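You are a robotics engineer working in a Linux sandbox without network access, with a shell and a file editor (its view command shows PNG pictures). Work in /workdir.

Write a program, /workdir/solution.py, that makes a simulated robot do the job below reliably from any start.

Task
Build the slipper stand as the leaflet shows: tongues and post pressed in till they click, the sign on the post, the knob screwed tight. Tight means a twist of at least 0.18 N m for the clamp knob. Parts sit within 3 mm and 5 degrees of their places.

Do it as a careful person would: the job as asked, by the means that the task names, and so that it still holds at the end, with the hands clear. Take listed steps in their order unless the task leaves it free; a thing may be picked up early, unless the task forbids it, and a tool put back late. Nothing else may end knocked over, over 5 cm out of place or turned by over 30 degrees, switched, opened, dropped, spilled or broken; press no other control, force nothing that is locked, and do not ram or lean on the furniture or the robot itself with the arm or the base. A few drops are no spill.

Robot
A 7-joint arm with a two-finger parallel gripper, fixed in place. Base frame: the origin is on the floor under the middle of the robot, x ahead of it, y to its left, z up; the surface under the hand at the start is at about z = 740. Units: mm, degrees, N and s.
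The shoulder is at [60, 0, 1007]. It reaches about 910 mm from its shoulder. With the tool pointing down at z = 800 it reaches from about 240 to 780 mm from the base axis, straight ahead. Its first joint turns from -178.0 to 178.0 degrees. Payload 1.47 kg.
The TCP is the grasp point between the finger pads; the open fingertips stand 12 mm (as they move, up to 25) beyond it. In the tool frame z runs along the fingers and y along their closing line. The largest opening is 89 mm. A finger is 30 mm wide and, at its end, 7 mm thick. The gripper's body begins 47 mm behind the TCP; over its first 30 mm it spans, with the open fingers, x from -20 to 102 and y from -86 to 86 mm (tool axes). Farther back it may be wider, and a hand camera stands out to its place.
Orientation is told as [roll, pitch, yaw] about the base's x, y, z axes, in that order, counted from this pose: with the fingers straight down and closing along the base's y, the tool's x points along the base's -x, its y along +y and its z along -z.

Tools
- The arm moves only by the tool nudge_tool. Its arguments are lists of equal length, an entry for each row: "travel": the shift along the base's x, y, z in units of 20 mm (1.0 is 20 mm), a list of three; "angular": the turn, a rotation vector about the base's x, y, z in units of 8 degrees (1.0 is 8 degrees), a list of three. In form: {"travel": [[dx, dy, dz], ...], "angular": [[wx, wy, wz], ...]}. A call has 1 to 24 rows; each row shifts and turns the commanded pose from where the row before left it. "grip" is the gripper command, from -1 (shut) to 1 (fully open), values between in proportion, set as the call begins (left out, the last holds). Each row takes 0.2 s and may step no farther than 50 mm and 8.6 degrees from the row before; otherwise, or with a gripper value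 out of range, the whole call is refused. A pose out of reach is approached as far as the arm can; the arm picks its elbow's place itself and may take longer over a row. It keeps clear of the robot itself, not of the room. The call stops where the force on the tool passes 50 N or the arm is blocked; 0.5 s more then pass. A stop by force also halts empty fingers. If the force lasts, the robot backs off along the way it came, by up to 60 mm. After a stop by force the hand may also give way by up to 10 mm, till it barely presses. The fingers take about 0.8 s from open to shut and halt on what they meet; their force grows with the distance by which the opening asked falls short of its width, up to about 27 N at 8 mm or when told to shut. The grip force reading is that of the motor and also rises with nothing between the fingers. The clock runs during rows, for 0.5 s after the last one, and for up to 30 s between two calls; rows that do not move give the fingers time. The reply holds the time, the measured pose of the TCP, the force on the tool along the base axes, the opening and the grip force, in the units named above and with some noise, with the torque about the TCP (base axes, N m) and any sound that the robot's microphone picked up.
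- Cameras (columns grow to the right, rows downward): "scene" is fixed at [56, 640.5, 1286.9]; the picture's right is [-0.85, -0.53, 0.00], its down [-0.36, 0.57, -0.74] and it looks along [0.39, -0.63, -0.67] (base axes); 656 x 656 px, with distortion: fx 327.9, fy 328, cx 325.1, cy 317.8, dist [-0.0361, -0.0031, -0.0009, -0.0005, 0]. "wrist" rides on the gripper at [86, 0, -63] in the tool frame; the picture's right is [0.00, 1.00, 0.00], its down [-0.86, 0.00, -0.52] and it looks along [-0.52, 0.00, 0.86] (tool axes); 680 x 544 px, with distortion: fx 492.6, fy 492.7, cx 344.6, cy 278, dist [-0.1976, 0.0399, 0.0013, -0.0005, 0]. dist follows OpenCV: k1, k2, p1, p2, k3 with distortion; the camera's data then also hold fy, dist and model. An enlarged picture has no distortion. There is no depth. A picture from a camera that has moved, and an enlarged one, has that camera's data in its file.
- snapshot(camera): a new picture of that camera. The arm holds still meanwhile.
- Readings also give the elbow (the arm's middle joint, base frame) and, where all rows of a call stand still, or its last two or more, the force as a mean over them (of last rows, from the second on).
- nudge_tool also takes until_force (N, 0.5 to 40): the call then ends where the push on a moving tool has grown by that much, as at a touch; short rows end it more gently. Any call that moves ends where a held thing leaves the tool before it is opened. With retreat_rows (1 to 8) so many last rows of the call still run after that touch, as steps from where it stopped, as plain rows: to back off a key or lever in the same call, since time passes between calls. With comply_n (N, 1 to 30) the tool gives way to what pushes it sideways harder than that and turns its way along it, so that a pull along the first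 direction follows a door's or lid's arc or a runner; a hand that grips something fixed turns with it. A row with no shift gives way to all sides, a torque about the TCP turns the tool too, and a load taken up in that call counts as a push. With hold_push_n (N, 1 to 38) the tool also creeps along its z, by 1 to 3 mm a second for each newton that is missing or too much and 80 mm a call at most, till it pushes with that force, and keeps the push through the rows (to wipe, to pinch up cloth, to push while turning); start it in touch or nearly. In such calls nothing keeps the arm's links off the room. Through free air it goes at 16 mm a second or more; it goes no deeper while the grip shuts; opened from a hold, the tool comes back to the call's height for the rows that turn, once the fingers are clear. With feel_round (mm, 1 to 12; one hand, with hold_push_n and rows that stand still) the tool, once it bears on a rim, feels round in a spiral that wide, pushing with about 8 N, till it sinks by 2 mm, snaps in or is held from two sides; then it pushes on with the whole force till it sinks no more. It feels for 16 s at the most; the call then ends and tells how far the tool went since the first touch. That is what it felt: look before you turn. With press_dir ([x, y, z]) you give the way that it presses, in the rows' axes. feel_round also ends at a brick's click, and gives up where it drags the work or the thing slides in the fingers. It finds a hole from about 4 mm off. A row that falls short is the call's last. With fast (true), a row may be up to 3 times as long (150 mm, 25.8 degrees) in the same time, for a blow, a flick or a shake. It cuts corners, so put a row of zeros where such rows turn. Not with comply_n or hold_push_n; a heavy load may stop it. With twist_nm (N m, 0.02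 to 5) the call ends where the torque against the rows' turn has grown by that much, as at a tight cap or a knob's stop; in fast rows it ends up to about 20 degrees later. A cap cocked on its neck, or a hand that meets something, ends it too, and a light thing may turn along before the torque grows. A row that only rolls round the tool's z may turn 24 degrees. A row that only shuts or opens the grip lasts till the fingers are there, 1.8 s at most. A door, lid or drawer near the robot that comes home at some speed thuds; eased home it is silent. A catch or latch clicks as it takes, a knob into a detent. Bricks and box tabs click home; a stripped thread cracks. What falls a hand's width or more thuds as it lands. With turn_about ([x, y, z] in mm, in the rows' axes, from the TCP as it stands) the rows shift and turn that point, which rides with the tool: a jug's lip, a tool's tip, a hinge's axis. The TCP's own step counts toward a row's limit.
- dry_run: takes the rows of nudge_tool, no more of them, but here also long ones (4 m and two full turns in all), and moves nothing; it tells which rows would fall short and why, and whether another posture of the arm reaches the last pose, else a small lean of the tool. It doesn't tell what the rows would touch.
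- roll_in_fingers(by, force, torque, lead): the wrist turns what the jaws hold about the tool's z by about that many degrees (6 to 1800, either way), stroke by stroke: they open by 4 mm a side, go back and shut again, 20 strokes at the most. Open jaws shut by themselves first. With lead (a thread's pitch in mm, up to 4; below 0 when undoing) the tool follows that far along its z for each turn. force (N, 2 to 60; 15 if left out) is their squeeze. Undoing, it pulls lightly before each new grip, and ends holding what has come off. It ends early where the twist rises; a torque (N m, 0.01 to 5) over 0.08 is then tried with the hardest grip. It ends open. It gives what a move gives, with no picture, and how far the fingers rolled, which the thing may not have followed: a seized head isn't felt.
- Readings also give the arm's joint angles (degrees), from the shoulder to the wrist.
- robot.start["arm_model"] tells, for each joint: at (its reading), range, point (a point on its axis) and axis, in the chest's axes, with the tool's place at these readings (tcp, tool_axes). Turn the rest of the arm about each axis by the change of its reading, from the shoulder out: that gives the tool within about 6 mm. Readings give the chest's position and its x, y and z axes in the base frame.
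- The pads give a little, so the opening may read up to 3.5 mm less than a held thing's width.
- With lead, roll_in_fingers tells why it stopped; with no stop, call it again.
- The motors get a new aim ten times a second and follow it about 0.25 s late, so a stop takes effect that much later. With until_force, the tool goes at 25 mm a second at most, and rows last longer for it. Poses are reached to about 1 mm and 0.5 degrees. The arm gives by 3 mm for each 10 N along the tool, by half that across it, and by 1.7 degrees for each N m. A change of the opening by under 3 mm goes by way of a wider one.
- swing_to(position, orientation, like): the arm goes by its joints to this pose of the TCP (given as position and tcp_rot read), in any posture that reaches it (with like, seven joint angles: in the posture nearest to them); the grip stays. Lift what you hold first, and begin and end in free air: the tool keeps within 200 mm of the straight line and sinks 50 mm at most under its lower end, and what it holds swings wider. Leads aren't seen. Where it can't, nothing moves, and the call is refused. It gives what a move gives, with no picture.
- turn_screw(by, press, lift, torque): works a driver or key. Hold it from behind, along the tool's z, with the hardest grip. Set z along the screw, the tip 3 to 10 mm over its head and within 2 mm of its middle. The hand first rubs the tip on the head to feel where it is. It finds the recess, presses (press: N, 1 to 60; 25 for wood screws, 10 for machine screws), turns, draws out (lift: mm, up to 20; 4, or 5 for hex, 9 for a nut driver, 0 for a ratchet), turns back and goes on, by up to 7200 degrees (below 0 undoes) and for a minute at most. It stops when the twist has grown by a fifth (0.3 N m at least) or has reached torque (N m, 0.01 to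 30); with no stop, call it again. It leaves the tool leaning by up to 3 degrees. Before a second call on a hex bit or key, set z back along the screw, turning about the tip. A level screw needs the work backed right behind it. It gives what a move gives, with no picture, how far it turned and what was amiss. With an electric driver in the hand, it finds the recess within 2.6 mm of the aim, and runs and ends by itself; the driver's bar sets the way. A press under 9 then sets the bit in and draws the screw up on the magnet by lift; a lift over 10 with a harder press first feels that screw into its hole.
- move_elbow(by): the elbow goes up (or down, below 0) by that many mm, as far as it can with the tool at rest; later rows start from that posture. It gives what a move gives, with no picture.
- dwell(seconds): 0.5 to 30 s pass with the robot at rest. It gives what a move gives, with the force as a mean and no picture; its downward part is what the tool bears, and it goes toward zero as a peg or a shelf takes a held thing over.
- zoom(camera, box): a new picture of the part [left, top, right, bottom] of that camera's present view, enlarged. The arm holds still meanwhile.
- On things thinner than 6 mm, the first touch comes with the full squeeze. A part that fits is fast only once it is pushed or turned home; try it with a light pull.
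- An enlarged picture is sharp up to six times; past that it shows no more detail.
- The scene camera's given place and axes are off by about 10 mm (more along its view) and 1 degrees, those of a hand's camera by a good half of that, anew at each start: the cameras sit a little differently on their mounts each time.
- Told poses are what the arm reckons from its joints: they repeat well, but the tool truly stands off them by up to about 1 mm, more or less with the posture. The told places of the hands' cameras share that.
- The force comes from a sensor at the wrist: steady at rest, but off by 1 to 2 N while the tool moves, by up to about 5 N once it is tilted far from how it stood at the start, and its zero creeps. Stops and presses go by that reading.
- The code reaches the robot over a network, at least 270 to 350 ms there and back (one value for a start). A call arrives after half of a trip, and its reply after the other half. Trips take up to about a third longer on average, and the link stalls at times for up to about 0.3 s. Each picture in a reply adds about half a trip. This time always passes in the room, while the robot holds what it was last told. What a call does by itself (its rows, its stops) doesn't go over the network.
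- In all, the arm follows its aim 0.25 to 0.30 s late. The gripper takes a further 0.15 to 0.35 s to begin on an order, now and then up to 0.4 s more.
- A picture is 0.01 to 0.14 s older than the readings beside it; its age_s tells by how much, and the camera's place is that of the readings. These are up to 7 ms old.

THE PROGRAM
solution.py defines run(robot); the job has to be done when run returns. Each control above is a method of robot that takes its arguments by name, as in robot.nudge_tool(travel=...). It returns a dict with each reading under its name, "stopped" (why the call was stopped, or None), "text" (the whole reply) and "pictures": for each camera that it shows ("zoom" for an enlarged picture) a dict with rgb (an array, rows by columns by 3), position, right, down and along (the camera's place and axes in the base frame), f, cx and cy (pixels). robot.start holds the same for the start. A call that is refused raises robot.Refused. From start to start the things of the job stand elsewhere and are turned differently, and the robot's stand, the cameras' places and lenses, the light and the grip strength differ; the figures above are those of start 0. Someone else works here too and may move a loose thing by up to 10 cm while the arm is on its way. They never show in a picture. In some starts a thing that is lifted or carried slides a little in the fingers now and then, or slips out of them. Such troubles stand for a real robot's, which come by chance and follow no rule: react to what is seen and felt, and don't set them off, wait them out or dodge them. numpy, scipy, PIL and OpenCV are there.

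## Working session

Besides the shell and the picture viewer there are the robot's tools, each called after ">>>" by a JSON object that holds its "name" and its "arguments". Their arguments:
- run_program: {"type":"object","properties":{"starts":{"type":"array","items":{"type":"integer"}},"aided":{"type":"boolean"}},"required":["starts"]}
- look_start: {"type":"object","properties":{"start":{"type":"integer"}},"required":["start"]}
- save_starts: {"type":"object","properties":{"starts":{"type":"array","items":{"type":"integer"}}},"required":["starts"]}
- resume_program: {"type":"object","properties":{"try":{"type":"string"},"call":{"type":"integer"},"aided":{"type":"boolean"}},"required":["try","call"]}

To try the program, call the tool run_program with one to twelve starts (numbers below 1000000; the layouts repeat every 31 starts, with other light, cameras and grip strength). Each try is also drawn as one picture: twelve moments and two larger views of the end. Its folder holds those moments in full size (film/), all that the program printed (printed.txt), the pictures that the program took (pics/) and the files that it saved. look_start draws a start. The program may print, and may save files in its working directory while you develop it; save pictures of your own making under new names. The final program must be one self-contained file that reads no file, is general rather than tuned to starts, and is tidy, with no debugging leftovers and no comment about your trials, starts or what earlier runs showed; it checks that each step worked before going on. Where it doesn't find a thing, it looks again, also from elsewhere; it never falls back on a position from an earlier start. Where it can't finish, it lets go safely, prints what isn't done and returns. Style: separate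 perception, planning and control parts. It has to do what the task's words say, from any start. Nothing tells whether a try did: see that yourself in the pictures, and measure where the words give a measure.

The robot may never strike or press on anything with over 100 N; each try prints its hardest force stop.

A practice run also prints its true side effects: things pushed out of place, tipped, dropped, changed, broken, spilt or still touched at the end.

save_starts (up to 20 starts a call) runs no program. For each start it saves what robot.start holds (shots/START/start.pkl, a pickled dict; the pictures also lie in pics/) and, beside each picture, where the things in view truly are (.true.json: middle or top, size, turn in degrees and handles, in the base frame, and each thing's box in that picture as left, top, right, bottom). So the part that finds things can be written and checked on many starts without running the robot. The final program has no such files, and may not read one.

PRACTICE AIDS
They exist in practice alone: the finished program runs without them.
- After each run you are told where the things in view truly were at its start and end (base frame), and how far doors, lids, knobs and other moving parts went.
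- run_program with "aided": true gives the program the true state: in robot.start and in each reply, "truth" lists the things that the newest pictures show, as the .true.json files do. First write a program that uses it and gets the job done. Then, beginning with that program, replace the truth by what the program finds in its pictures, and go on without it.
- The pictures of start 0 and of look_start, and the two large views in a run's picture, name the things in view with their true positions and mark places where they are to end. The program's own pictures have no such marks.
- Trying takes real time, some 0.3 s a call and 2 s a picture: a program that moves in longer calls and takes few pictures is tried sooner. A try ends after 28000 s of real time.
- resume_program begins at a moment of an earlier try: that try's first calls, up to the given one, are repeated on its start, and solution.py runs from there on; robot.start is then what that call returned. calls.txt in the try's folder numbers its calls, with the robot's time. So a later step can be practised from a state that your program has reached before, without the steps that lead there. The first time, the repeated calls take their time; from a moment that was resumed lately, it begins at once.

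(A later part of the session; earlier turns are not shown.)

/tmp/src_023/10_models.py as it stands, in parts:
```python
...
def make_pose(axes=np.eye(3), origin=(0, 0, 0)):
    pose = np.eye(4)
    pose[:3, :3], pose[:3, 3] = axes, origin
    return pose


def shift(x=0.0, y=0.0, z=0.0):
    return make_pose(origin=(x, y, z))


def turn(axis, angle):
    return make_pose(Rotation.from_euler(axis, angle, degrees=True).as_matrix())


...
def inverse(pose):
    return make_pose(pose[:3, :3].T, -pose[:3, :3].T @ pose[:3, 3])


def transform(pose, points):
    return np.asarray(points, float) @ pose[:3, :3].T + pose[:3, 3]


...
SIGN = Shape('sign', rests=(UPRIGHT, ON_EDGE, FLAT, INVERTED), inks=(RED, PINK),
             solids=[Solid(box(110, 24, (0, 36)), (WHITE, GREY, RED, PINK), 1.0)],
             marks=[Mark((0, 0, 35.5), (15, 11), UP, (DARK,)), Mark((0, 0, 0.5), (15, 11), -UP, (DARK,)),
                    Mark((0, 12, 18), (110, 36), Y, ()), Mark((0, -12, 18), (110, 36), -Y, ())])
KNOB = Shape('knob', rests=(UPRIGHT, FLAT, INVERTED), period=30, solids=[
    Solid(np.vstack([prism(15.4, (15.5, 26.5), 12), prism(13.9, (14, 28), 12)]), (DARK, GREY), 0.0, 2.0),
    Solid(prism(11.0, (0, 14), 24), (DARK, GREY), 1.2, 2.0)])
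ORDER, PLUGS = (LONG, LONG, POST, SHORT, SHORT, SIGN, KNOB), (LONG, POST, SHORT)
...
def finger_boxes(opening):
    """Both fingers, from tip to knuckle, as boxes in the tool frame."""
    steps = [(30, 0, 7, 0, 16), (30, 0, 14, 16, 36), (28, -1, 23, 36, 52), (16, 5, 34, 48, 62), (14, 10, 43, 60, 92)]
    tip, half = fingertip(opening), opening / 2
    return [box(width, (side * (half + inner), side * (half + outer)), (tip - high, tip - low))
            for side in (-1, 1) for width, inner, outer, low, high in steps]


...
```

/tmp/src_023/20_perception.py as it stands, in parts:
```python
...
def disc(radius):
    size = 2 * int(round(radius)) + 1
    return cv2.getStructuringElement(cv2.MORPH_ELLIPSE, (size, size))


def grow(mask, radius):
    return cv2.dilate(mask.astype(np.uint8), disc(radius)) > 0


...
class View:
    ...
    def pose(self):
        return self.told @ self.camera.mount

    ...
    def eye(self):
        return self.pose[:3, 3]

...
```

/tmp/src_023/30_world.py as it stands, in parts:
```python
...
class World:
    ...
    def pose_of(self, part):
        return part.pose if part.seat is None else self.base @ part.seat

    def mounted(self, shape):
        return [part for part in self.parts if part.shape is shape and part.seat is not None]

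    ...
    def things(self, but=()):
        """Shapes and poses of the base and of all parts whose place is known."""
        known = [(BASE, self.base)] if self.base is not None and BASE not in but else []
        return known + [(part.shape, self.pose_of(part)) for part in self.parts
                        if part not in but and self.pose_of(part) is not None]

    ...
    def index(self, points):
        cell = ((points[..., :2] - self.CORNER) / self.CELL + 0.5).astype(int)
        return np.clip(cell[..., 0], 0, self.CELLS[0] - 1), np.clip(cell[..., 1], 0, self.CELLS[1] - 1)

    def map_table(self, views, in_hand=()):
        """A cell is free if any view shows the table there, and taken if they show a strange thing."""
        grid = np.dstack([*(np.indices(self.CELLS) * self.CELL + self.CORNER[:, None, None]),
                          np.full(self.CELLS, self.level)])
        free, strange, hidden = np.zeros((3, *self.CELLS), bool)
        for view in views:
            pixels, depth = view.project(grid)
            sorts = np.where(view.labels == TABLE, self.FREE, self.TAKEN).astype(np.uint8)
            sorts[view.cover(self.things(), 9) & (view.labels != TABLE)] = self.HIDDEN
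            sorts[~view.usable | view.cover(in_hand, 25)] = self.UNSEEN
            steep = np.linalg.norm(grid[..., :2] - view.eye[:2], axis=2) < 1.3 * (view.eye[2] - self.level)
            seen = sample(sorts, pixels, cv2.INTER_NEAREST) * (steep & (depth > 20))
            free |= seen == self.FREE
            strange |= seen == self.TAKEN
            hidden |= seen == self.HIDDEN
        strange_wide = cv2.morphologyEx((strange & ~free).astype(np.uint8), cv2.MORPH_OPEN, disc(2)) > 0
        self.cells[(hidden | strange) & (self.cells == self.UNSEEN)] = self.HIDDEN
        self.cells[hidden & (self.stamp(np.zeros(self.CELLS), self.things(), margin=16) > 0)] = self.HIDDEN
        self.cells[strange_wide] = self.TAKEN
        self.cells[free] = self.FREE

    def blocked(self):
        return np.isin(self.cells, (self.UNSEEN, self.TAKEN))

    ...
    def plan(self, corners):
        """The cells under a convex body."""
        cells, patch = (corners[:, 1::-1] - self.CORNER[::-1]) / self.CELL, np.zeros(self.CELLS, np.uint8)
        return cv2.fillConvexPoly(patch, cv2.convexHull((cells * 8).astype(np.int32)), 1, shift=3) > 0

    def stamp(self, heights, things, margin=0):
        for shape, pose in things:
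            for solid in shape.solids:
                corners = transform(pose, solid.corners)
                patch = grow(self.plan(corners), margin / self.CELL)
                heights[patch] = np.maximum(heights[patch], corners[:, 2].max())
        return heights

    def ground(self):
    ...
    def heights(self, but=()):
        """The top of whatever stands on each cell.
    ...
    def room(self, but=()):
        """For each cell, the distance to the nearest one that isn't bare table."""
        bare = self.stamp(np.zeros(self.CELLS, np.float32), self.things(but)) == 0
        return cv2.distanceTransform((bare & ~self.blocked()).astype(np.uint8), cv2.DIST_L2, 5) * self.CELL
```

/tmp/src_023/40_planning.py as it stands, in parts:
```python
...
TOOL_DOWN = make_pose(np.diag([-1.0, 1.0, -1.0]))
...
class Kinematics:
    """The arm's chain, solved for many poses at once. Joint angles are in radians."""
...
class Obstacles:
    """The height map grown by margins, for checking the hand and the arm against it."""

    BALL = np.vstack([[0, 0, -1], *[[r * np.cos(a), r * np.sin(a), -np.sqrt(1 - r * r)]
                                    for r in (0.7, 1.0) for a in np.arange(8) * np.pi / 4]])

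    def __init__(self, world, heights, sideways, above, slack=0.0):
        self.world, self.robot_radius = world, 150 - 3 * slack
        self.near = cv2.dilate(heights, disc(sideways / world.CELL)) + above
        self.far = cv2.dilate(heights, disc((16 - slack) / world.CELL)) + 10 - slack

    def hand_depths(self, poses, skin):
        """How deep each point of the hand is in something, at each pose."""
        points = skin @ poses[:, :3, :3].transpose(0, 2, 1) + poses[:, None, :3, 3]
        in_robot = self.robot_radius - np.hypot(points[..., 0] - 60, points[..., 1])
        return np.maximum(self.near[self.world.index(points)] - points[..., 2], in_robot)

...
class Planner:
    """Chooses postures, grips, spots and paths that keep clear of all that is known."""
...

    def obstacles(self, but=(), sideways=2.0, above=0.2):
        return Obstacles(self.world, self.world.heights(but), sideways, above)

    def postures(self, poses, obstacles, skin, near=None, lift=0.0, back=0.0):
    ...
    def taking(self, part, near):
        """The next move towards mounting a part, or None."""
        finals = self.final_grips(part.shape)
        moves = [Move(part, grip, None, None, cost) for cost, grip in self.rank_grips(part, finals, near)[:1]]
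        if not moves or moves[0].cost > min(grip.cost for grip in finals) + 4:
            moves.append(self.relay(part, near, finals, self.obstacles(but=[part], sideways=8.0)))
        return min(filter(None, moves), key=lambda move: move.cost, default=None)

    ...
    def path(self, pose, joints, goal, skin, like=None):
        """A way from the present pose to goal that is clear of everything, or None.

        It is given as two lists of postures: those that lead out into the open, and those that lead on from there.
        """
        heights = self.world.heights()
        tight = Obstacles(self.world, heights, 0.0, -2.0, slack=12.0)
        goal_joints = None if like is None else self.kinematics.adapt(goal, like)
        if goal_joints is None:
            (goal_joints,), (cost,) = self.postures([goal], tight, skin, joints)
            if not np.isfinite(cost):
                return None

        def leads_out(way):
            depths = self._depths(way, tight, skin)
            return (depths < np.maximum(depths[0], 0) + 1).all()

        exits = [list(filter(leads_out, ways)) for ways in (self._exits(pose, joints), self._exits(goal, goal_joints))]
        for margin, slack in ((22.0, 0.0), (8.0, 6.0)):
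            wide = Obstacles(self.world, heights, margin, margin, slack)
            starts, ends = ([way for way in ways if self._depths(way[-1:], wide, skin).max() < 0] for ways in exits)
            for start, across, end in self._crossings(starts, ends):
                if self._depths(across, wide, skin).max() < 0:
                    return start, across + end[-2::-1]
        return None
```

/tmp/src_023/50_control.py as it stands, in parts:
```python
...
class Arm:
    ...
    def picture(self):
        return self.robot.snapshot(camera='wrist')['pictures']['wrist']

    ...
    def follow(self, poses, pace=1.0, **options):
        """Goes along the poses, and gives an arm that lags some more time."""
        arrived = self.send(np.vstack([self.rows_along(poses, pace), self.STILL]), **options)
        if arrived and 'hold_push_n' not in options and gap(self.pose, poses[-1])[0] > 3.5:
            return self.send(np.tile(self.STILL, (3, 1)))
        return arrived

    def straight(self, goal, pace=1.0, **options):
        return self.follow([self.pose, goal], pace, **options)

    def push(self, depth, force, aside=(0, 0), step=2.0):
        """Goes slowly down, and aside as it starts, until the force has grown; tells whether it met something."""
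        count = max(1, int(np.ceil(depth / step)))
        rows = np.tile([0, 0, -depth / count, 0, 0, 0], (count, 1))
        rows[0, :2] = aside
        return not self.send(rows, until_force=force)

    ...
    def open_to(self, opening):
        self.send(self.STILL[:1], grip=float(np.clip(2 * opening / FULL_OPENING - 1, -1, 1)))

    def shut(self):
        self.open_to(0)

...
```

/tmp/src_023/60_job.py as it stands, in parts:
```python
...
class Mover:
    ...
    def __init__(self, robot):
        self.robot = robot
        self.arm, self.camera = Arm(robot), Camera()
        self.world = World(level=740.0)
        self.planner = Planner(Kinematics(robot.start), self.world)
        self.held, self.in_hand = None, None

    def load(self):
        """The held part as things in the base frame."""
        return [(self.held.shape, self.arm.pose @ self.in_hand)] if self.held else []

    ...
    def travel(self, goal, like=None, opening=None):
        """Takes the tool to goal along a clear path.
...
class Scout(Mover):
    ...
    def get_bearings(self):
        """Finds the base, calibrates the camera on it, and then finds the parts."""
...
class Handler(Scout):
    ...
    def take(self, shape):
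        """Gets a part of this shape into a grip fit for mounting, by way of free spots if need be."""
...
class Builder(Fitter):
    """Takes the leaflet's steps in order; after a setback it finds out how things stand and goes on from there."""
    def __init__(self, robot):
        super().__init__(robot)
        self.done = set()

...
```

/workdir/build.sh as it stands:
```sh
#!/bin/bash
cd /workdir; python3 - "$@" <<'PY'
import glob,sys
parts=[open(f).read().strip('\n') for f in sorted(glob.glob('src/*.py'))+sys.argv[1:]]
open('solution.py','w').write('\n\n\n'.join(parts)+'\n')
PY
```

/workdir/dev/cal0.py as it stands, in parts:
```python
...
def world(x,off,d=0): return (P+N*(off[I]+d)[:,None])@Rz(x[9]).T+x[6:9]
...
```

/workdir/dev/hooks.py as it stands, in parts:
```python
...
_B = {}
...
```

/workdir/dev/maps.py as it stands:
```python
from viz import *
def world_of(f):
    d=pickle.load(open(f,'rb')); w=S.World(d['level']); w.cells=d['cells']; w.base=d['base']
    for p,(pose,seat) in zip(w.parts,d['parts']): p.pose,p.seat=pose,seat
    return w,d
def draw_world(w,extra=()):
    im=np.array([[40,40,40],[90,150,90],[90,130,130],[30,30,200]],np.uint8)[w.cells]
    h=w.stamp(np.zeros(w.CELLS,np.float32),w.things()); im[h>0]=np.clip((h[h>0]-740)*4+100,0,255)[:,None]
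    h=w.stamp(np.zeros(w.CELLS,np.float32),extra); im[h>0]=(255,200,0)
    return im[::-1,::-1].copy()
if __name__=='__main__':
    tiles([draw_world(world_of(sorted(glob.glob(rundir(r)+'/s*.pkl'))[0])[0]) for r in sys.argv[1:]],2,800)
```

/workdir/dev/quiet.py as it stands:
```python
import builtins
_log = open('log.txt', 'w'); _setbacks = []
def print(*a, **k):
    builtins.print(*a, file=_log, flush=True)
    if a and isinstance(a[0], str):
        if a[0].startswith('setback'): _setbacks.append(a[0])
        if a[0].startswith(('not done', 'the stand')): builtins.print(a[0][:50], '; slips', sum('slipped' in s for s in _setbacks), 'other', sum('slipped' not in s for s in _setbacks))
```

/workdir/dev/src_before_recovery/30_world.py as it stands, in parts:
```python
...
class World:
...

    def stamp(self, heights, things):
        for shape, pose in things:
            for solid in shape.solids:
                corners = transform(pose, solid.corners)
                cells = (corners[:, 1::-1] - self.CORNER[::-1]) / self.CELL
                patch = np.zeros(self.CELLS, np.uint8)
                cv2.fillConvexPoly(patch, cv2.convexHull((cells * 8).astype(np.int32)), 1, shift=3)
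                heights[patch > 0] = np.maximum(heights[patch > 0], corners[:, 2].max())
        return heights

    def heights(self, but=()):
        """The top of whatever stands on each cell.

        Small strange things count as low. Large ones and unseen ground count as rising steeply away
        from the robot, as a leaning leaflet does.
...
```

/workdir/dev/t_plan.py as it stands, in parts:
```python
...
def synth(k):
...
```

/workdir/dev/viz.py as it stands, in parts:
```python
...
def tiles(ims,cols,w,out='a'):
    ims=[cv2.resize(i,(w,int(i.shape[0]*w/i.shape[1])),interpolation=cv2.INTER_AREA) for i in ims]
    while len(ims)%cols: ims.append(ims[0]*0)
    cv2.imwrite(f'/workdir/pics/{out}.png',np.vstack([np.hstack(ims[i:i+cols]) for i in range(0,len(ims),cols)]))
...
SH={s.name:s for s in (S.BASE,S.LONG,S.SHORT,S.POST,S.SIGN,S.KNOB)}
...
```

```bash
cd /workdir/dev && cat viz.py | head -30; cat > mj.py <<'E'
from t_plan import *
import mujoco
from scipy.spatial.transform import Rotation as R
def _q(M): return ' '.join(map(str,R.from_matrix(M[:3,:3]).as_quat()[[3,0,1,2]]))
def _at(M): return f'pos="{" ".join(map(str,M[:3,3]/1000))}" quat="{_q(M)}"'
MESH=''.join(f'<mesh name="{n}{i}" vertex="{" ".join(map(str,(s.corners/1000).ravel()))}"/>' for n,sh in SH.items() for i,s in enumerate(sh.solids))
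NM={sh:n for n,sh in SH.items()}
def geoms(sh,M=np.eye(4)): return ''.join(f'<geom type="mesh" mesh="{NM[sh]}{i}" {_at(M)}/>' for i in range(len(sh.solids)))
def model(w,sh,extra='',tail='',mu=0.6):
    stand=geoms(S.BASE)+''.join(geoms(p.shape,p.seat) for p in w.parts if p.seat is not None)
    return mujoco.MjModel.from_xml_string(f'''<mujoco><option timestep="0.001" cone="elliptic" impratio="5"/><default><geom density="600" friction="{mu} 0.005 0.0005" condim="4" solref="0.004 1"/></default><asset>{MESH}</asset><worldbody>
<geom type="plane" size="2 2 .1" pos="0 0 .74"/><body name="part"><freejoint/>{geoms(sh)}</body><body name="base" {_at(w.base)}><freejoint/>{stand}</body>{extra}</worldbody>{tail}</mujoco>''')
def setpose(d,M,o=0): d.qpos[o:o+3]=M[:3,3]/1000; d.qpos[o+3:o+7]=R.from_matrix(M[:3,:3]).as_quat()[[3,0,1,2]]
def getpose(d,o=0): return S.make_pose(R.from_quat(d.qpos[o+3:o+7][[1,2,3,0]]).as_matrix(),d.qpos[o:o+3]*1000)
def staged(k,idx):
    w,start,lf,tl=synth(k)
    for p,seat in list(zip(w.parts,S.SEATS))[:idx]: p.pose,p.seat=None,seat
    w.clutter=w.blocked()
    return w,start
def drops(k,idx,n,seed):
    w,start=staged(k,idx); sh=S.ORDER[idx]; m=model(w,sh); r=np.random.default_rng(seed); out=[]
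    while len(out)<n:
        d=mujoco.MjData(m); x,y=r.uniform(-140,140),r.uniform(-100,100)
        M=w.base@S.shift(x,y,r.uniform(100,330))@S.turn('z',r.uniform(0,360))@S.turn('x',r.normal(0,35 if sh in S.PLUGS else 10))@S.turn('y',r.normal(0,10))@S.shift(*-sh.middle)
        setpose(d,M); mujoco.mj_forward(m,d)
        if any(0 in (m.geom_bodyid[c.geom1]-1,m.geom_bodyid[c.geom2]-1) for c in d.contact): continue
        d.qvel[:2]=r.normal(0,0.1,2)
        mujoco.mj_step(m,d,3000)
        if np.abs(d.qvel[:3]).max()<0.003:
            L=S.inverse(getpose(d,7))@getpose(d)
            c=S.transform(L,sh.middle)
            if abs(c[0])<150 and abs(c[1])<105: out.append(L)
    return out
if __name__=='__main__':
    D={}
    for idx in (2,3,4,5,6): D[idx]=drops(0,idx,60,idx); print(idx,np.mean([S.transform(L,S.ORDER[idx].middle)[2]>0 for L in D[idx]]))
    pickle.dump(D,open('/tmp/drops.pkl','wb'))
E
time OMP_NUM_THREADS=1 python3 mj.py
```

```text
import numpy as np, cv2, pickle, json, sys
sys.path.insert(0,'/workdir')
import solution as S
np.set_printoptions(suppress=True,precision=2,linewidth=200)
PAL=np.array([[60,110,60],[230,230,230],[60,150,210],[200,120,255],[230,120,30],[20,20,220],[0,255,255],[120,120,120],[0,0,0]],np.uint8)
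def tool_of(o): return S.make_pose(S.Rotation.from_euler('xyz',o['tcp_rot'],degrees=True).as_matrix()@np.diag([-1.,1,-1]),o['position'])
def draw(v,things=(),others=(),labels=False):
    im=PAL[v.labels].copy() if labels else np.clip(v.image[...,::-1]*130/v.level,0,255).astype(np.uint8).copy()
    im[~v.usable]//=2
    for sh,p in things:
        e=S.Edges(v,sh,p,others,1.5)
        for u,o,f,s in zip(e.pixels,e.offset,e.found,e.scale):
            cv2.circle(im,tuple((u*8).astype(int)),10,(0,255,0) if abs(o)<max(.7*s,1.2) and f>.5 else (0,0,255),-1,cv2.LINE_AA,3)
    return im
def tiles(ims,cols,w,out='a'):
    ims=[cv2.resize(i,(w,int(i.shape[0]*w/i.shape[1])),interpolation=cv2.INTER_AREA) for i in ims]
    while len(ims)%cols: ims.append(ims[0]*0)
    cv2.imwrite(f'/workdir/pics/{out}.png',np.vstack([np.hstack(ims[i:i+cols]) for i in range(0,len(ims),cols)]))
NAMES={'base':'stand base','long tongue':'long tongue','short tongue':'short tongue','post':'stand post','sign':'sign','knob':'knob'}
SH={s.name:s for s in (S.BASE,S.LONG,S.SHORT,S.POST,S.SIGN,S.KNOB)}
import glob
def rundir(n):
    a,b=str(n).split('_'); return f'/workdir/runs/{int(a):03d}_start{b}'
def load(run,n,final=True):
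    d=pickle.load(open(f'{rundir(run)}/v{n:03d}.pkl','rb')); cam=S.Camera(); cam.mount=d['mount']; cam.table_tint=d['tint']
    if d['tint'] is None:
        for f in sorted(glob.glob(f'{rundir(run)}/v*.pkl')):
            e=pickle.load(open(f,'rb'))
            if e['tint'] is not None: cam.table_tint=e['tint']; break
        else: cam.learn_colours([d['pic']])
2 0.9166666666666666
3 0.6333333333333333
4 0.6166666666666667
5 0.9
6 0.7
real	0m57.248s
user	0m56.849s
sys	0m0.205s
```

```bash
cd /workdir/dev && cat > t_fall.py <<'E'
from mj import *
D=pickle.load(open('/tmp/drops.pkl','rb'))
def setup(idx,i):
    k=(i*7+idx)%31; w,start=staged(k,idx); part=w.parts[idx]; part.pose=w.base@D[idx][i]
    pl=S.Planner(S.Kinematics(start),w); near=np.radians([0,0,0,100,0,70,0])
    return w,part,pl,near
def one(a):
    w,part,pl,near=setup(*a); t=time.time()
    if a[0]==3: w.parts[4].pose=None
    mv=pl.taking(part,near)
    return mv is not None,time.time()-t
def plan_pic(idx,i,size=200,things=None):
    sh=S.ORDER[idx]; im=np.full((size,size*3//2,3),40,np.uint8); s=size/300
    th=things or [(S.BASE,np.eye(4),(60,110,160))]+[(o,seat,(200,200,200)) for o,seat in list(zip(S.ORDER,S.SEATS))[:idx] if o in S.PLUGS]+[(sh,D[idx][i],(80,80,255))]
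    for o,M,c in th:
        for so in o.solids:
            p=S.transform(M,so.corners)[:,:2]*(s,-s)+(size*.75,size/2); cv2.fillConvexPoly(im,cv2.convexHull((p*8).astype(np.int32)),c,cv2.LINE_AA,3)
    L=D[idx][i]; cv2.putText(im,f'{idx}/{i} z{S.transform(L,sh.middle)[2]:.0f} up{L[2,:3].round(1)}',(2,14),0,.42,(0,255,255),1); return im
if __name__=='__main__':
    from multiprocessing import Pool
    A=[(idx,i) for idx in map(int,sys.argv[1].split(',')) for i in range(int(sys.argv[2]))]
    with Pool(2) as P: Rr=P.map(one,A,1)
    bad=[a for a,r in zip(A,Rr) if not r[0]]
    print(len(A),'bad',bad,'time',np.mean([r[1] for r in Rr]))
    tiles([plan_pic(*a) for a in bad],6,260)
E
time OMP_NUM_THREADS=1 python3 t_fall.py 2,3,4,5,6 40
```

```text
200 bad [(2, 2), (2, 7), (2, 18), (2, 27), (2, 35), (3, 1), (3, 9), (3, 13), (3, 15), (3, 26), (3, 31), (4, 0), (4, 6), (4, 7), (4, 22), (4, 31), (4, 36), (4, 37), (5, 0), (5, 3), (5, 4), (5, 5), (5, 6), (5, 13), (5, 16), (5, 17), (5, 21), (5, 23), (5, 27), (5, 28), (5, 32), (5, 34), (5, 37), (6, 0), (6, 1), (6, 3), (6, 8), (6, 9), (6, 13), (6, 16), (6, 17), (6, 19), (6, 22), (6, 23), (6, 27), (6, 30), (6, 31), (6, 34), (6, 35), (6, 36), (6, 37), (6, 38), (6, 39)] time 2.356119902133942
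real	3m59.572s
user	7m37.425s
sys	0m10.956s
```

View /workdir/pics/a.png

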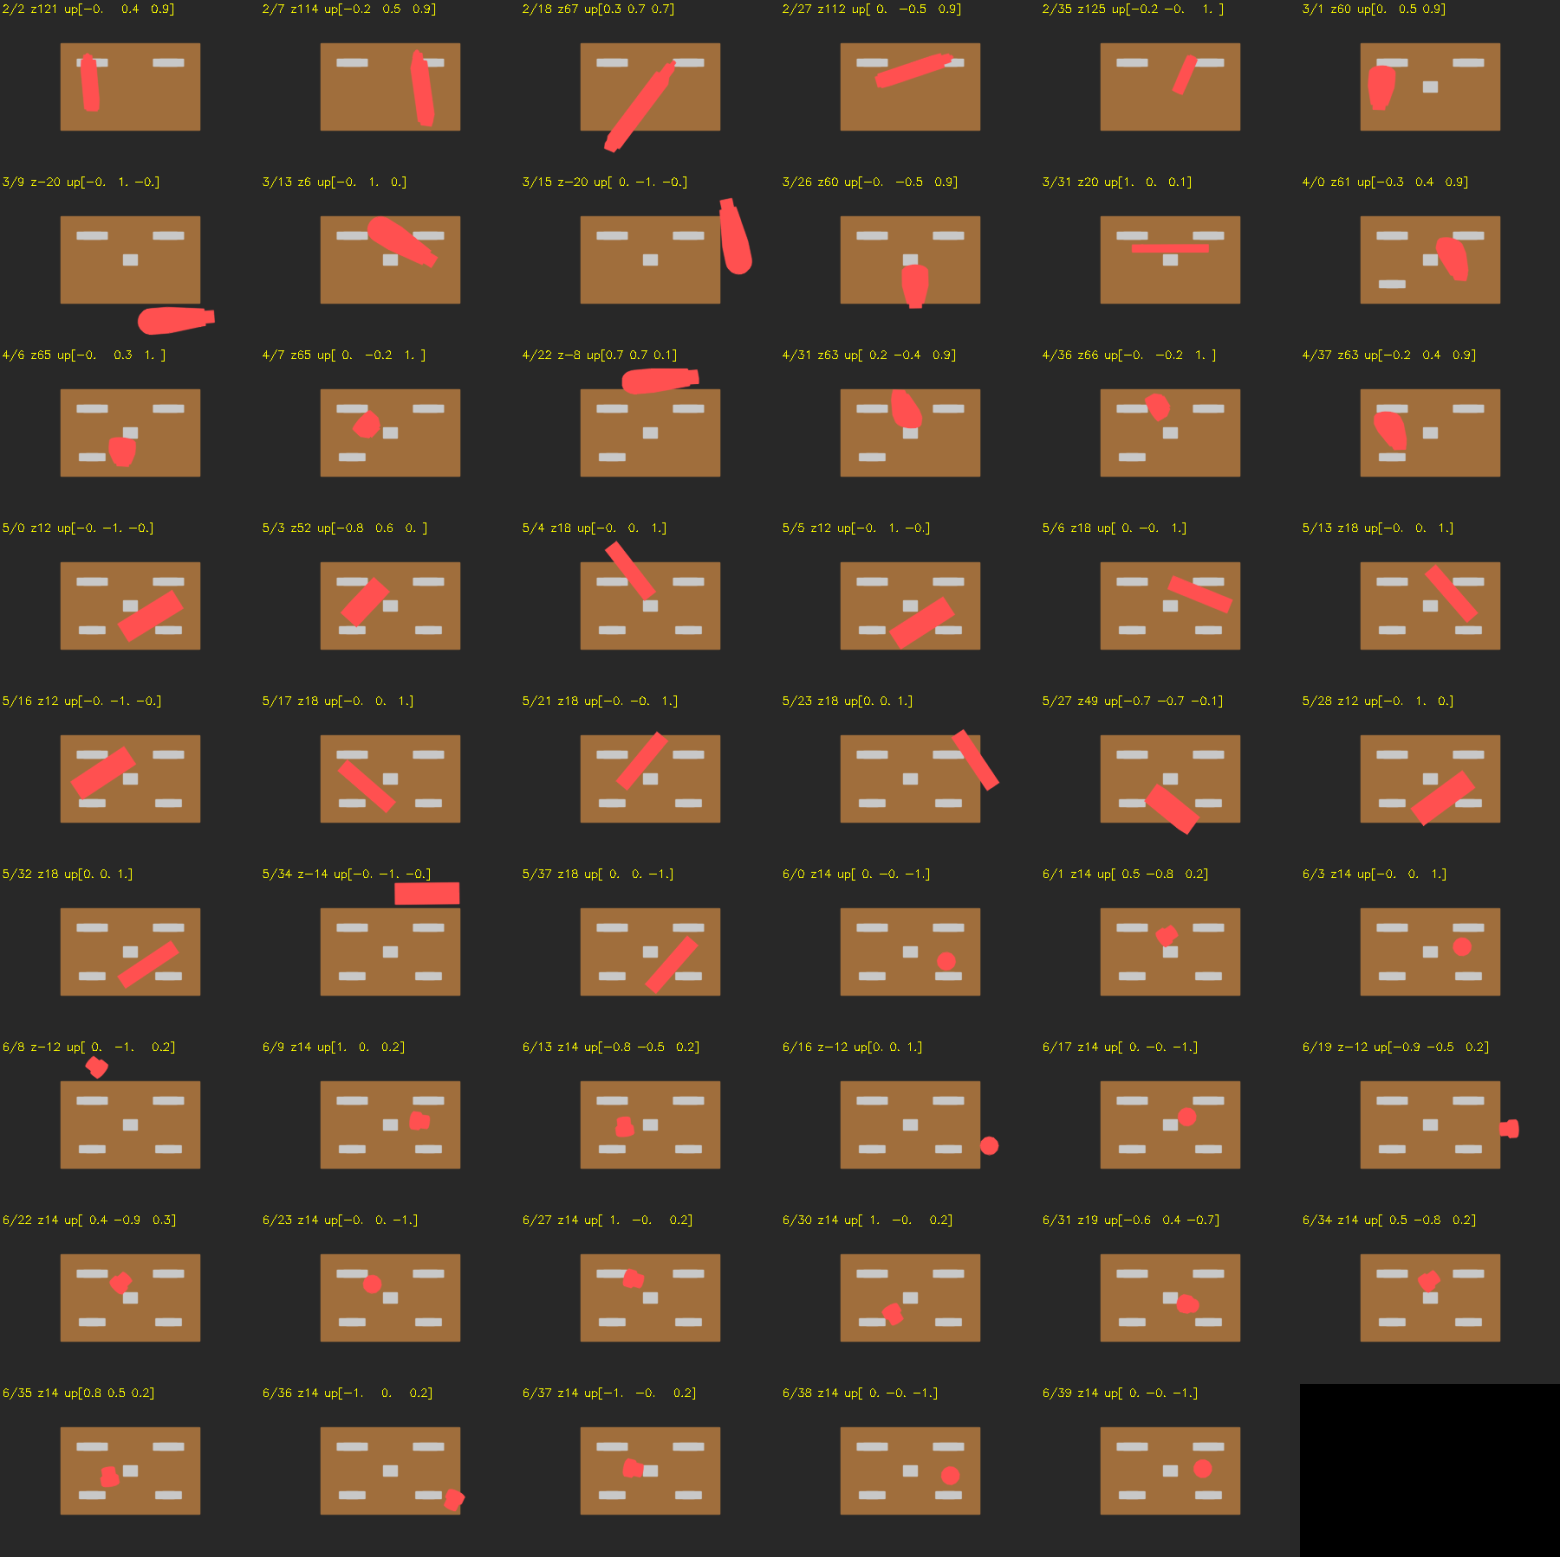

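```bash
cd /workdir && cat > dev/x_drag.py <<'E'
def run(robot):
    b = Builder(robot); b.get_bearings(); arm, w = b.arm, b.world
    def true(name):
        for _ in range(1):
            b.arm.picture(); T = _B['truths'][-1]; T = T['things'] if isinstance(T, dict) else T
            t = [t for t in T if name in t['name']]
            return t and (np.array(t[0]['centre']), t[0].get('tilt'), t[0].get('yaw'))
    def drag(part, name, axes, d, force, off=0):
        c = true(name)[0]; top = c + (0, 0, c[2] - w.base[2, 3]) + off * np.array(d)
        tips = transform(make_pose(axes), np.vstack(finger_boxes(0.0)))
        low = tips[tips[:, 2] < tips[:, 2].min() + 0.1].mean(0)
        goal = make_pose(axes, top - low)
        arm.straight(shift(z=40) @ goal, 0.7); arm.shut(); arm.straight(shift(z=8) @ goal, 0.5); free = arm.force
        arm.push(14, 2.0); print('touch', arm.pose[2, 3] - goal[2, 3], arm.force - free)
        arm.follow([arm.pose, shift(*30 * np.array(d)) @ arm.pose], 0.12, hold_push_n=max(1, force + free[2]), press_dir=[0, 0, -1])
        f = arm.force - free
        arm.straight(shift(z=40) @ arm.pose, 0.6); arm.open_to(80); t = true(name)
        builtins.print(name, 'dir', d, 'F', force, 'felt', f.round(1), 'moved', t and ((t[0] - c).round(1), t[1:]))
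    down = turn('z', 180) @ TOOL_DOWN
    for shape, name in ((KNOB, 'knob'), (SIGN, 'sign')):
        b.take(shape); spot = w.base @ shift(0, 20, 0)
        b.travel(shift(z=20) @ spot @ inverse(b.in_hand)); arm.push(25, 3); arm.open_to(60); part, b.held = b.held, None; part.pose = spot
        arm.straight(shift(z=60) @ arm.pose); p = arm.pose[:3, 3]
        b.travel(make_pose(down[:3, :3], p))
        drag(part, name, down[:3, :3], (1, 0, 0), 4)
        drag(part, name, (turn('y', -45) @ down)[:3, :3], (-1, 0, 0), 4)
        drag(part, name, (turn('x', 35) @ down)[:3, :3], (-1, 0, 0), 2.5)
        drag(part, name, (turn('y', -45) @ down)[:3, :3], (0, 1 if shape is KNOB else -1, 0), 4, off=-6)
        arm.straight(shift(z=80) @ arm.pose); part.pose = None
E
./build.sh dev/hooks.py dev/quiet.py dev/x_drag.py
```

```text
(no output)
```

>>> {"name": "run_program", "arguments": {"starts": [1010], "aided": true}}

```text
start 1010: the program ran to its end; ended at 254 s after 135 calls; force stops 0; side effects: none; picture: runs/026_start1010/film.png
truly, at the start (base frame, mm): slipper stand base middle [555.0, 25.0, 753.0], turned -174.0 degrees; slipper sign middle [487.0, -188.0, 758.0], turned 134.0 degrees; short tongue middle [668.0, -313.0, 746.0], turned -95.0 degrees; short tongue middle [755.0, 164.0, 746.0], turned -79.0 degrees; long tongue middle [661.0, 253.0, 746.0], turned -82.0 degrees; long tongue middle [678.0, -213.0, 746.0], turned -90.0 degrees; stand post middle [741.0, -27.0, 749.0], turned -179.0 degrees; clamp knob middle [468.0, 157.0, 754.0], turned 97.0 degrees
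truly, at the end (base frame, mm): slipper stand base middle [555.0, 25.0, 753.0], turned -174.0 degrees; slipper sign middle [542.0, -114.0, 752.0], turned -174.0 degrees; short tongue middle [668.0, -313.0, 746.0], turned -95.0 degrees; short tongue middle [755.0, 164.0, 746.0], turned -79.0 degrees; long tongue middle [661.0, 253.0, 746.0], turned -82.0 degrees; long tongue middle [678.0, -213.0, 746.0], turned -90.0 degrees; stand post middle [741.0, -27.0, 749.0], turned -179.0 degrees; clamp knob middle [535.0, 20.0, 781.0], turned 93.0 degrees; slipper stand leaflet middle [884.0, -272.0, 873.0], turned -91.0 degrees; small nine tile middle [500.0, 355.0, 749.0], turned -78.0 degrees
knob dir (1, 0, 0) F 4 felt [-1.3 -0.2  3.7] moved (array([18.,  0.,  0.]), (0, 20.0))
knob dir (-1, 0, 0) F 4 felt [-0.2 -0.   0.6] moved (array([-24.,   1.,   0.]), (72, 51.0))
knob dir (-1, 0, 0) F 2.5 felt [-0.2  0.1  2.5] moved (array([3., 1., 0.]), (72, 55.0))
knob dir (0, 1, 0) F 4 felt [ 0.1  0.  -0. ] moved (array([-6.,  5.,  1.]), (96, 95.0))
sign dir (1, 0, 0) F 4 felt [-2.1 -0.1  4.8] moved (array([22.,  0.,  0.]), (90, -177.0))
sign dir (-1, 0, 0) F 4 felt [ 1.6 -0.1  3.3] moved (array([-28.,   0.,   0.]), (90, -177.0))
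sign dir (-1, 0, 0) F 2.5 felt [1.6 0.3 2.8] moved (array([-16.,  -1.,   0.]), (90, -177.0))
sign dir (0, -1, 0) F 4 felt [-0.2  1.3  5.2] moved (array([  7., -86., -26.]), (90, -174.0))
```

```bash
cd /workdir && grep -E "touch |hold_push" runs/026_start1010/log.txt | cut -c1-210 | head -24
```

```text
   #41 nudge13 {'until_force': 3} t: 85.4 [558.4, 6.3, 801.1] [-0.2, 0.0, -173.7] force: [0.1, 0.0, 0.4] w: 30.8 g: 26.6 q: [1.9, 19.5, -1.3, 121.6, 1.0, 39.0, -6.4] stopped in row 13: touch STOPPED
   #49 nudge7 {'until_force': 2.0} t: 98.2 [557.0, 5.8, 818.1] [0.1, -0.1, -179.7] force: [0.0, -0.1, 0.1] w: 0.0 g: 19.8 q: [2.6, 17.3, -2.0, 121.4, 0.7, 41.4, 0.0] stopped in row 6: touch STOPPED
touch 0.08541551392966085 [-0.19 -0.1   0.22]
   #50 nudge9 {'hold_push_n': np.float64(3.88), 'press_dir': [0, 0, -1]} t: 100.8 [587.1, 5.8, 818.1] [0.1, -0.1, -179.7] mf: [-1.11, -0.16, 3.58] w: 0.0 g: 21.2 q: [2.4, 22.1, -1.9, 114.1, 0.8, 43.9, -0.2] 
   #58 nudge7 {'until_force': 2.0} t: 114.6 [568.6, 6.3, 821.7] [-0.1, 45.0, 179.8] force: [-0.1, 0.2, 0.3] w: 0.0 g: 20.6 q: [5.0, 19.2, -4.2, 151.0, -0.4, -35.2, 2.2] stopped in row 6: touch STOPPED
touch 0.2132942321096607 [-0.34  0.04  0.39]
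   #59 nudge9 {'hold_push_n': np.float64(3.91), 'press_dir': [0, 0, -1]} t: 117.2 [538.1, 6.0, 818.5] [-0.1, 45.1, 179.8] mf: [0.06, 0.11, 0.56] w: 0.0 g: 21.2 q: [5.4, 17.2, -4.3, 156.8, 0.1, -39.0, 1.9] 
   #67 nudge7 {'until_force': 2.0} t: 131.9 [551.2, -1.7, 820.2] [-35.3, -0.1, -180.0] force: [-0.1, 0.1, 0.4] w: 0.0 g: 22.1 q: [-78.4, 59.9, 73.9, 117.1, -28.2, 52.3, 7.4] stopped in row 5: touch STOPPED
touch 2.5755906829587047 [-0.31  0.05  0.49]
   #68 nudge9 {'hold_push_n': np.float64(2.41), 'press_dir': [0, 0, -1]} t: 134.5 [521.4, -1.3, 819.5] [-35.0, -0.2, -179.9] mf: [0.03, 0.15, 2.37] w: 0.0 g: 21.6 q: [-83.9, 57.8, 75.8, 123.8, -28.2, 50.4, 7.2]
   #76 nudge7 {'until_force': 2.0} t: 148.7 [547.2, 1.8, 823.6] [-0.1, 44.7, 180.0] force: [0.0, 0.1, 0.2] w: 0.0 g: 21.9 q: [-20.5, 17.8, 23.7, 155.0, 10.8, -36.8, -12.1] stopped in row 5: touch STOPPED
touch 2.113294232109638 [-0.2  -0.01  0.24]
   #77 nudge9 {'hold_push_n': np.float64(3.96), 'press_dir': [0, 0, -1]} t: 151.5 [547.8, 32.2, 813.0] [-0.1, 44.9, -180.0] mf: [0.31, 0.13, -0.09] w: 0.0 g: 21.7 q: [-13.4, 21.2, 23.5, 153.5, 18.7, -40.1, -14.
   #95 nudge13 {'until_force': 3} t: 182.2 [563.5, 4.8, 833.5] [-0.1, 0.7, -173.7] force: [0.4, 0.1, 1.1] w: 24.0 g: 26.8 q: [-1.0, 16.2, 1.5, 120.1, -0.4, 43.0, -5.5] stopped in row 3: touch STOPPED
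   #103 nudge7 {'until_force': 2.0} t: 195.6 [557.5, -27.1, 814.3] [0.0, -0.2, 179.6] force: [-0.1, 0.1, 0.4] w: 0.0 g: 20.8 q: [-2.7, 17.9, -0.4, 121.2, 0.1, 41.1, -2.8] stopped in row 6: touch STOPPED
touch 0.28541551392959263 [-0.33  0.13  0.48]
   #104 nudge9 {'hold_push_n': np.float64(3.92), 'press_dir': [0, 0, -1]} t: 198.2 [586.7, -27.0, 814.4] [0.0, -0.1, 179.6] mf: [-1.91, -0.14, 4.7] w: 0.0 g: 21.1 q: [-2.6, 22.6, -0.4, 114.2, 0.1, 43.3, -2.6] 
   #112 nudge7 {'until_force': 2.0} t: 211.7 [571.8, -26.9, 817.7] [-0.1, 44.8, -179.9] force: [0.1, 0.3, 0.3] w: 0.0 g: 22.2 q: [-36.3, 24.2, 36.0, 149.6, 13.5, -35.6, -22.9] stopped in row 6: touch STOPPED
touch 0.2132942321096607 [-0.15  0.21  0.42]
   #113 nudge9 {'hold_push_n': np.float64(3.88), 'press_dir': [0, 0, -1]} t: 214.3 [543.2, -26.0, 817.7] [0.0, 45.2, -179.8] mf: [1.8, -0.04, 3.17] w: 0.0 g: 21.2 q: [-39.1, 22.0, 37.5, 155.3, 10.4, -38.9, -20.
   #121 nudge7 {'until_force': 2.0} t: 228.8 [550.2, -35.1, 812.4] [-35.1, 0.1, 179.9] force: [-0.1, 0.0, 0.6] w: 0.0 g: 21.1 q: [-77.6, 53.7, 68.3, 115.7, -19.2, 51.6, -2.4] stopped in row 7: touch STOPPED
touch -1.2244093170413635 [-0.38  0.01  0.65]
   #122 nudge9 {'hold_push_n': np.float64(2.45), 'press_dir': [0, 0, -1]} t: 231.5 [521.3, -35.5, 812.6] [-35.1, 0.2, 179.9] mf: [1.89, 0.3, 2.79] w: 0.0 g: 21.1 q: [-83.4, 51.4, 70.6, 122.2, -18.6, 49.7, -3.5]
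   #130 nudge7 {'until_force': 2.0} t: 245.3 [528.4, -22.6, 817.8] [-0.1, 44.9, 179.8] force: [0.0, 0.2, 0.7] w: 0.0 g: 21.8 q: [-43.4, 21.8, 43.2, 157.9, 13.7, -40.5, -22.4] stopped in row 6: touch STOPPED
```

```bash
cd /workdir && python3 - <<'E'
import re
def sub(f,a,b,n=1):
    s=open(f).read(); assert s.count(a)>=1,(f,a); assert n!=1 or s.count(a)==1,(f,a,s.count(a)); open(f,'w').write(s.replace(a,b))
W='src/30_world.py'; P='src/40_planning.py'; J='src/60_job.py'
sub(W,'''    def stamp(self, heights, things, margin=0):
        for shape, pose in things:
            for solid in shape.solids:
                corners = transform(pose, solid.corners)
                patch = grow(self.plan(corners), margin / self.CELL)
                heights[patch] = np.maximum(heights[patch], corners[:, 2].max())
        return heights
''','''    def stamp(self, heights, things):
        """Raises a height map to the tops of things."""
        for shape, pose in things:
            for solid in shape.solids:
                corners, planes = transform(pose, solid.corners), solid.planes @ inverse(pose)
                patch, roofs = np.nonzero(self.plan(corners)), planes[planes[:, 2] > 0.2]
                tops = -((np.transpose(patch) * self.CELL + self.CORNER) @ roofs[:, :2].T + roofs[:, 3]) / roofs[:, 2]
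                heights[patch] = np.maximum(heights[patch], tops.min(1, initial=corners[:, 2].max()))
        return heights

    def covered(self, but=()):
        """The cells under the base and the parts."""
        return self.stamp(np.zeros(self.CELLS, np.float32), self.things(but)) > 0
''')
sub(W,'''self.cells[hidden & (self.stamp(np.zeros(self.CELLS), self.things(), margin=16) > 0)] = self.HIDDEN''','''self.cells[hidden & grow(self.covered(), 8)] = self.HIDDEN''')
sub(W,'''        """For each cell, the distance to the nearest one that isn't bare table."""
        bare = self.stamp(np.zeros(self.CELLS, np.float32), self.things(but)) == 0
        return cv2.distanceTransform((bare & ~self.blocked()).astype(np.uint8), cv2.DIST_L2, 5) * self.CELL''',
'''        """For each cell, how far it lies within bare table; below zero, how far outside."""
        bare = ~(self.covered(but) | self.blocked())
        within, outside = (cv2.distanceTransform(cells.astype(np.uint8), cv2.DIST_L2, 5) for cells in (bare, ~bare))
        return (within - outside) * self.CELL''')
sub(P,'''    """The height map grown by margins, for checking the hand and the arm against it."""
''','''    """The height map grown by margins, for checking the hand and the arm against it.

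    Below the eaves, which is the underside of the mounted sign, a second map holds that leaves the sign out.
    """
''')
sub(P,'''    def __init__(self, world, heights, sideways, above, slack=0.0):
        self.world, self.robot_radius = world, 150 - 3 * slack
        self.near = cv2.dilate(heights, disc(sideways / world.CELL)) + above
        self.far = cv2.dilate(heights, disc((16 - slack) / world.CELL)) + 10 - slack
''','''    def __init__(self, world, but=(), sideways=2.0, above=0.2, slack=0.0):
        signs = world.mounted(SIGN)
        maps = [world.heights(but)] + [world.heights([*but, sign]) for sign in signs]
        self.world, self.robot_radius = world, 150 - 3 * slack
        self.eaves = world.pose_of(signs[0])[2, 3] - sideways if signs else -np.inf
        self.near = np.array([cv2.dilate(heights, disc(sideways / world.CELL)) + above for heights in maps])
        self.far = cv2.dilate(maps[0], disc((16 - slack) / world.CELL)) + 10 - slack
''')
sub(P,'''        return np.maximum(self.near[self.world.index(points)] - points[..., 2], in_robot)''',
'''        tops = self.near[((points[..., 2] < self.eaves).astype(int), *self.world.index(points))]
        return np.maximum(tops - points[..., 2], in_robot)''')
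sub(P,'''    def obstacles(self, but=(), sideways=2.0, above=0.2):
        return Obstacles(self.world, self.world.heights(but), sideways, above)
''','''    def obstacles(self, but=(), sideways=2.0, above=0.2, slack=0.0):
        return Obstacles(self.world, but, sideways, above, slack)
''')
sub(P,'def __init__(self, world, but=(), sideways=2.0, above=0.2, slack=0.0):','def __init__(self, world, but, sideways, above, slack):')
sub(P,'''        heights = self.world.heights()
        tight = Obstacles(self.world, heights, 0.0, -2.0, slack=12.0)
''','''        tight = self.obstacles(sideways=0.0, above=-2.0, slack=12.0)
''')
sub(P,"wide = Obstacles(self.world, heights, margin, margin, slack)","wide = self.obstacles(sideways=margin, above=margin, slack=slack)")
E
grep -n "margin=\|stamp(" src/*.py; ./build.sh; cd dev; cat >> t_fall.py <<'E'
E
sed -i 's/    A=\[(idx,i) for idx in map(int,sys.argv\[1\].split(.,.)) for i in range(int(sys.argv\[2\]))\]/    A=pickle.load(open("\/tmp\/bad.pkl","rb")) if len(sys.argv)<2 else [(idx,i) for idx in map(int,sys.argv[1].split(",")) for i in range(int(sys.argv[2]))]/' t_fall.py
python3 -c "
import pickle
pickle.dump([(2, 2), (2, 7), (2, 18), (2, 27), (2, 35), (3, 1), (3, 9), (3, 13), (3, 15), (3, 26), (3, 31), (4, 0), (4, 6), (4, 7), (4, 22), (4, 31), (4, 36), (4, 37), (5, 0), (5, 3), (5, 4), (5, 5), (5, 6), (5, 13), (5, 16), (5, 17), (5, 21), (5, 23), (5, 27), (5, 28), (5, 32), (5, 34), (5, 37), (6, 0), (6, 1), (6, 3), (6, 8), (6, 9), (6, 13), (6, 16), (6, 17), (6, 19), (6, 22), (6, 23), (6, 27), (6, 30), (6, 31), (6, 34), (6, 35), (6, 36), (6, 37), (6, 38), (6, 39)],open('/tmp/bad.pkl','wb'))"
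time OMP_NUM_THREADS=1 python3 t_fall.py
```

```text
src/10_models.py:122:    def crossings(self, eye, points, margin=0.0):
src/20_perception.py:132:    def cover(self, things, margin=0):
src/30_world.py:109:    def stamp(self, heights, things):
src/30_world.py:121:        return self.stamp(np.zeros(self.CELLS, np.float32), self.things(but)) > 0
src/30_world.py:126:        ground = self.stamp(np.full(self.CELLS, self.level, np.float32), things)
src/30_world.py:143:        return self.stamp(heights, self.things(but))
53 bad [(3, 1), (3, 9), (3, 13), (3, 15), (3, 26), (3, 31), (4, 0), (4, 6), (4, 7), (4, 22), (4, 31), (4, 36), (4, 37), (5, 0), (5, 4), (5, 5), (5, 6), (5, 13), (5, 16), (5, 17), (5, 21), (5, 27), (5, 28), (5, 32), (5, 34), (5, 37), (6, 0), (6, 1), (6, 3), (6, 8), (6, 9), (6, 13), (6, 16), (6, 17), (6, 19), (6, 22), (6, 23), (6, 27), (6, 30), (6, 31), (6, 34), (6, 35), (6, 36), (6, 37), (6, 38), (6, 39)] time 1.2938293870889916
real	0m36.262s
user	1m8.886s
sys	0m1.573s
```

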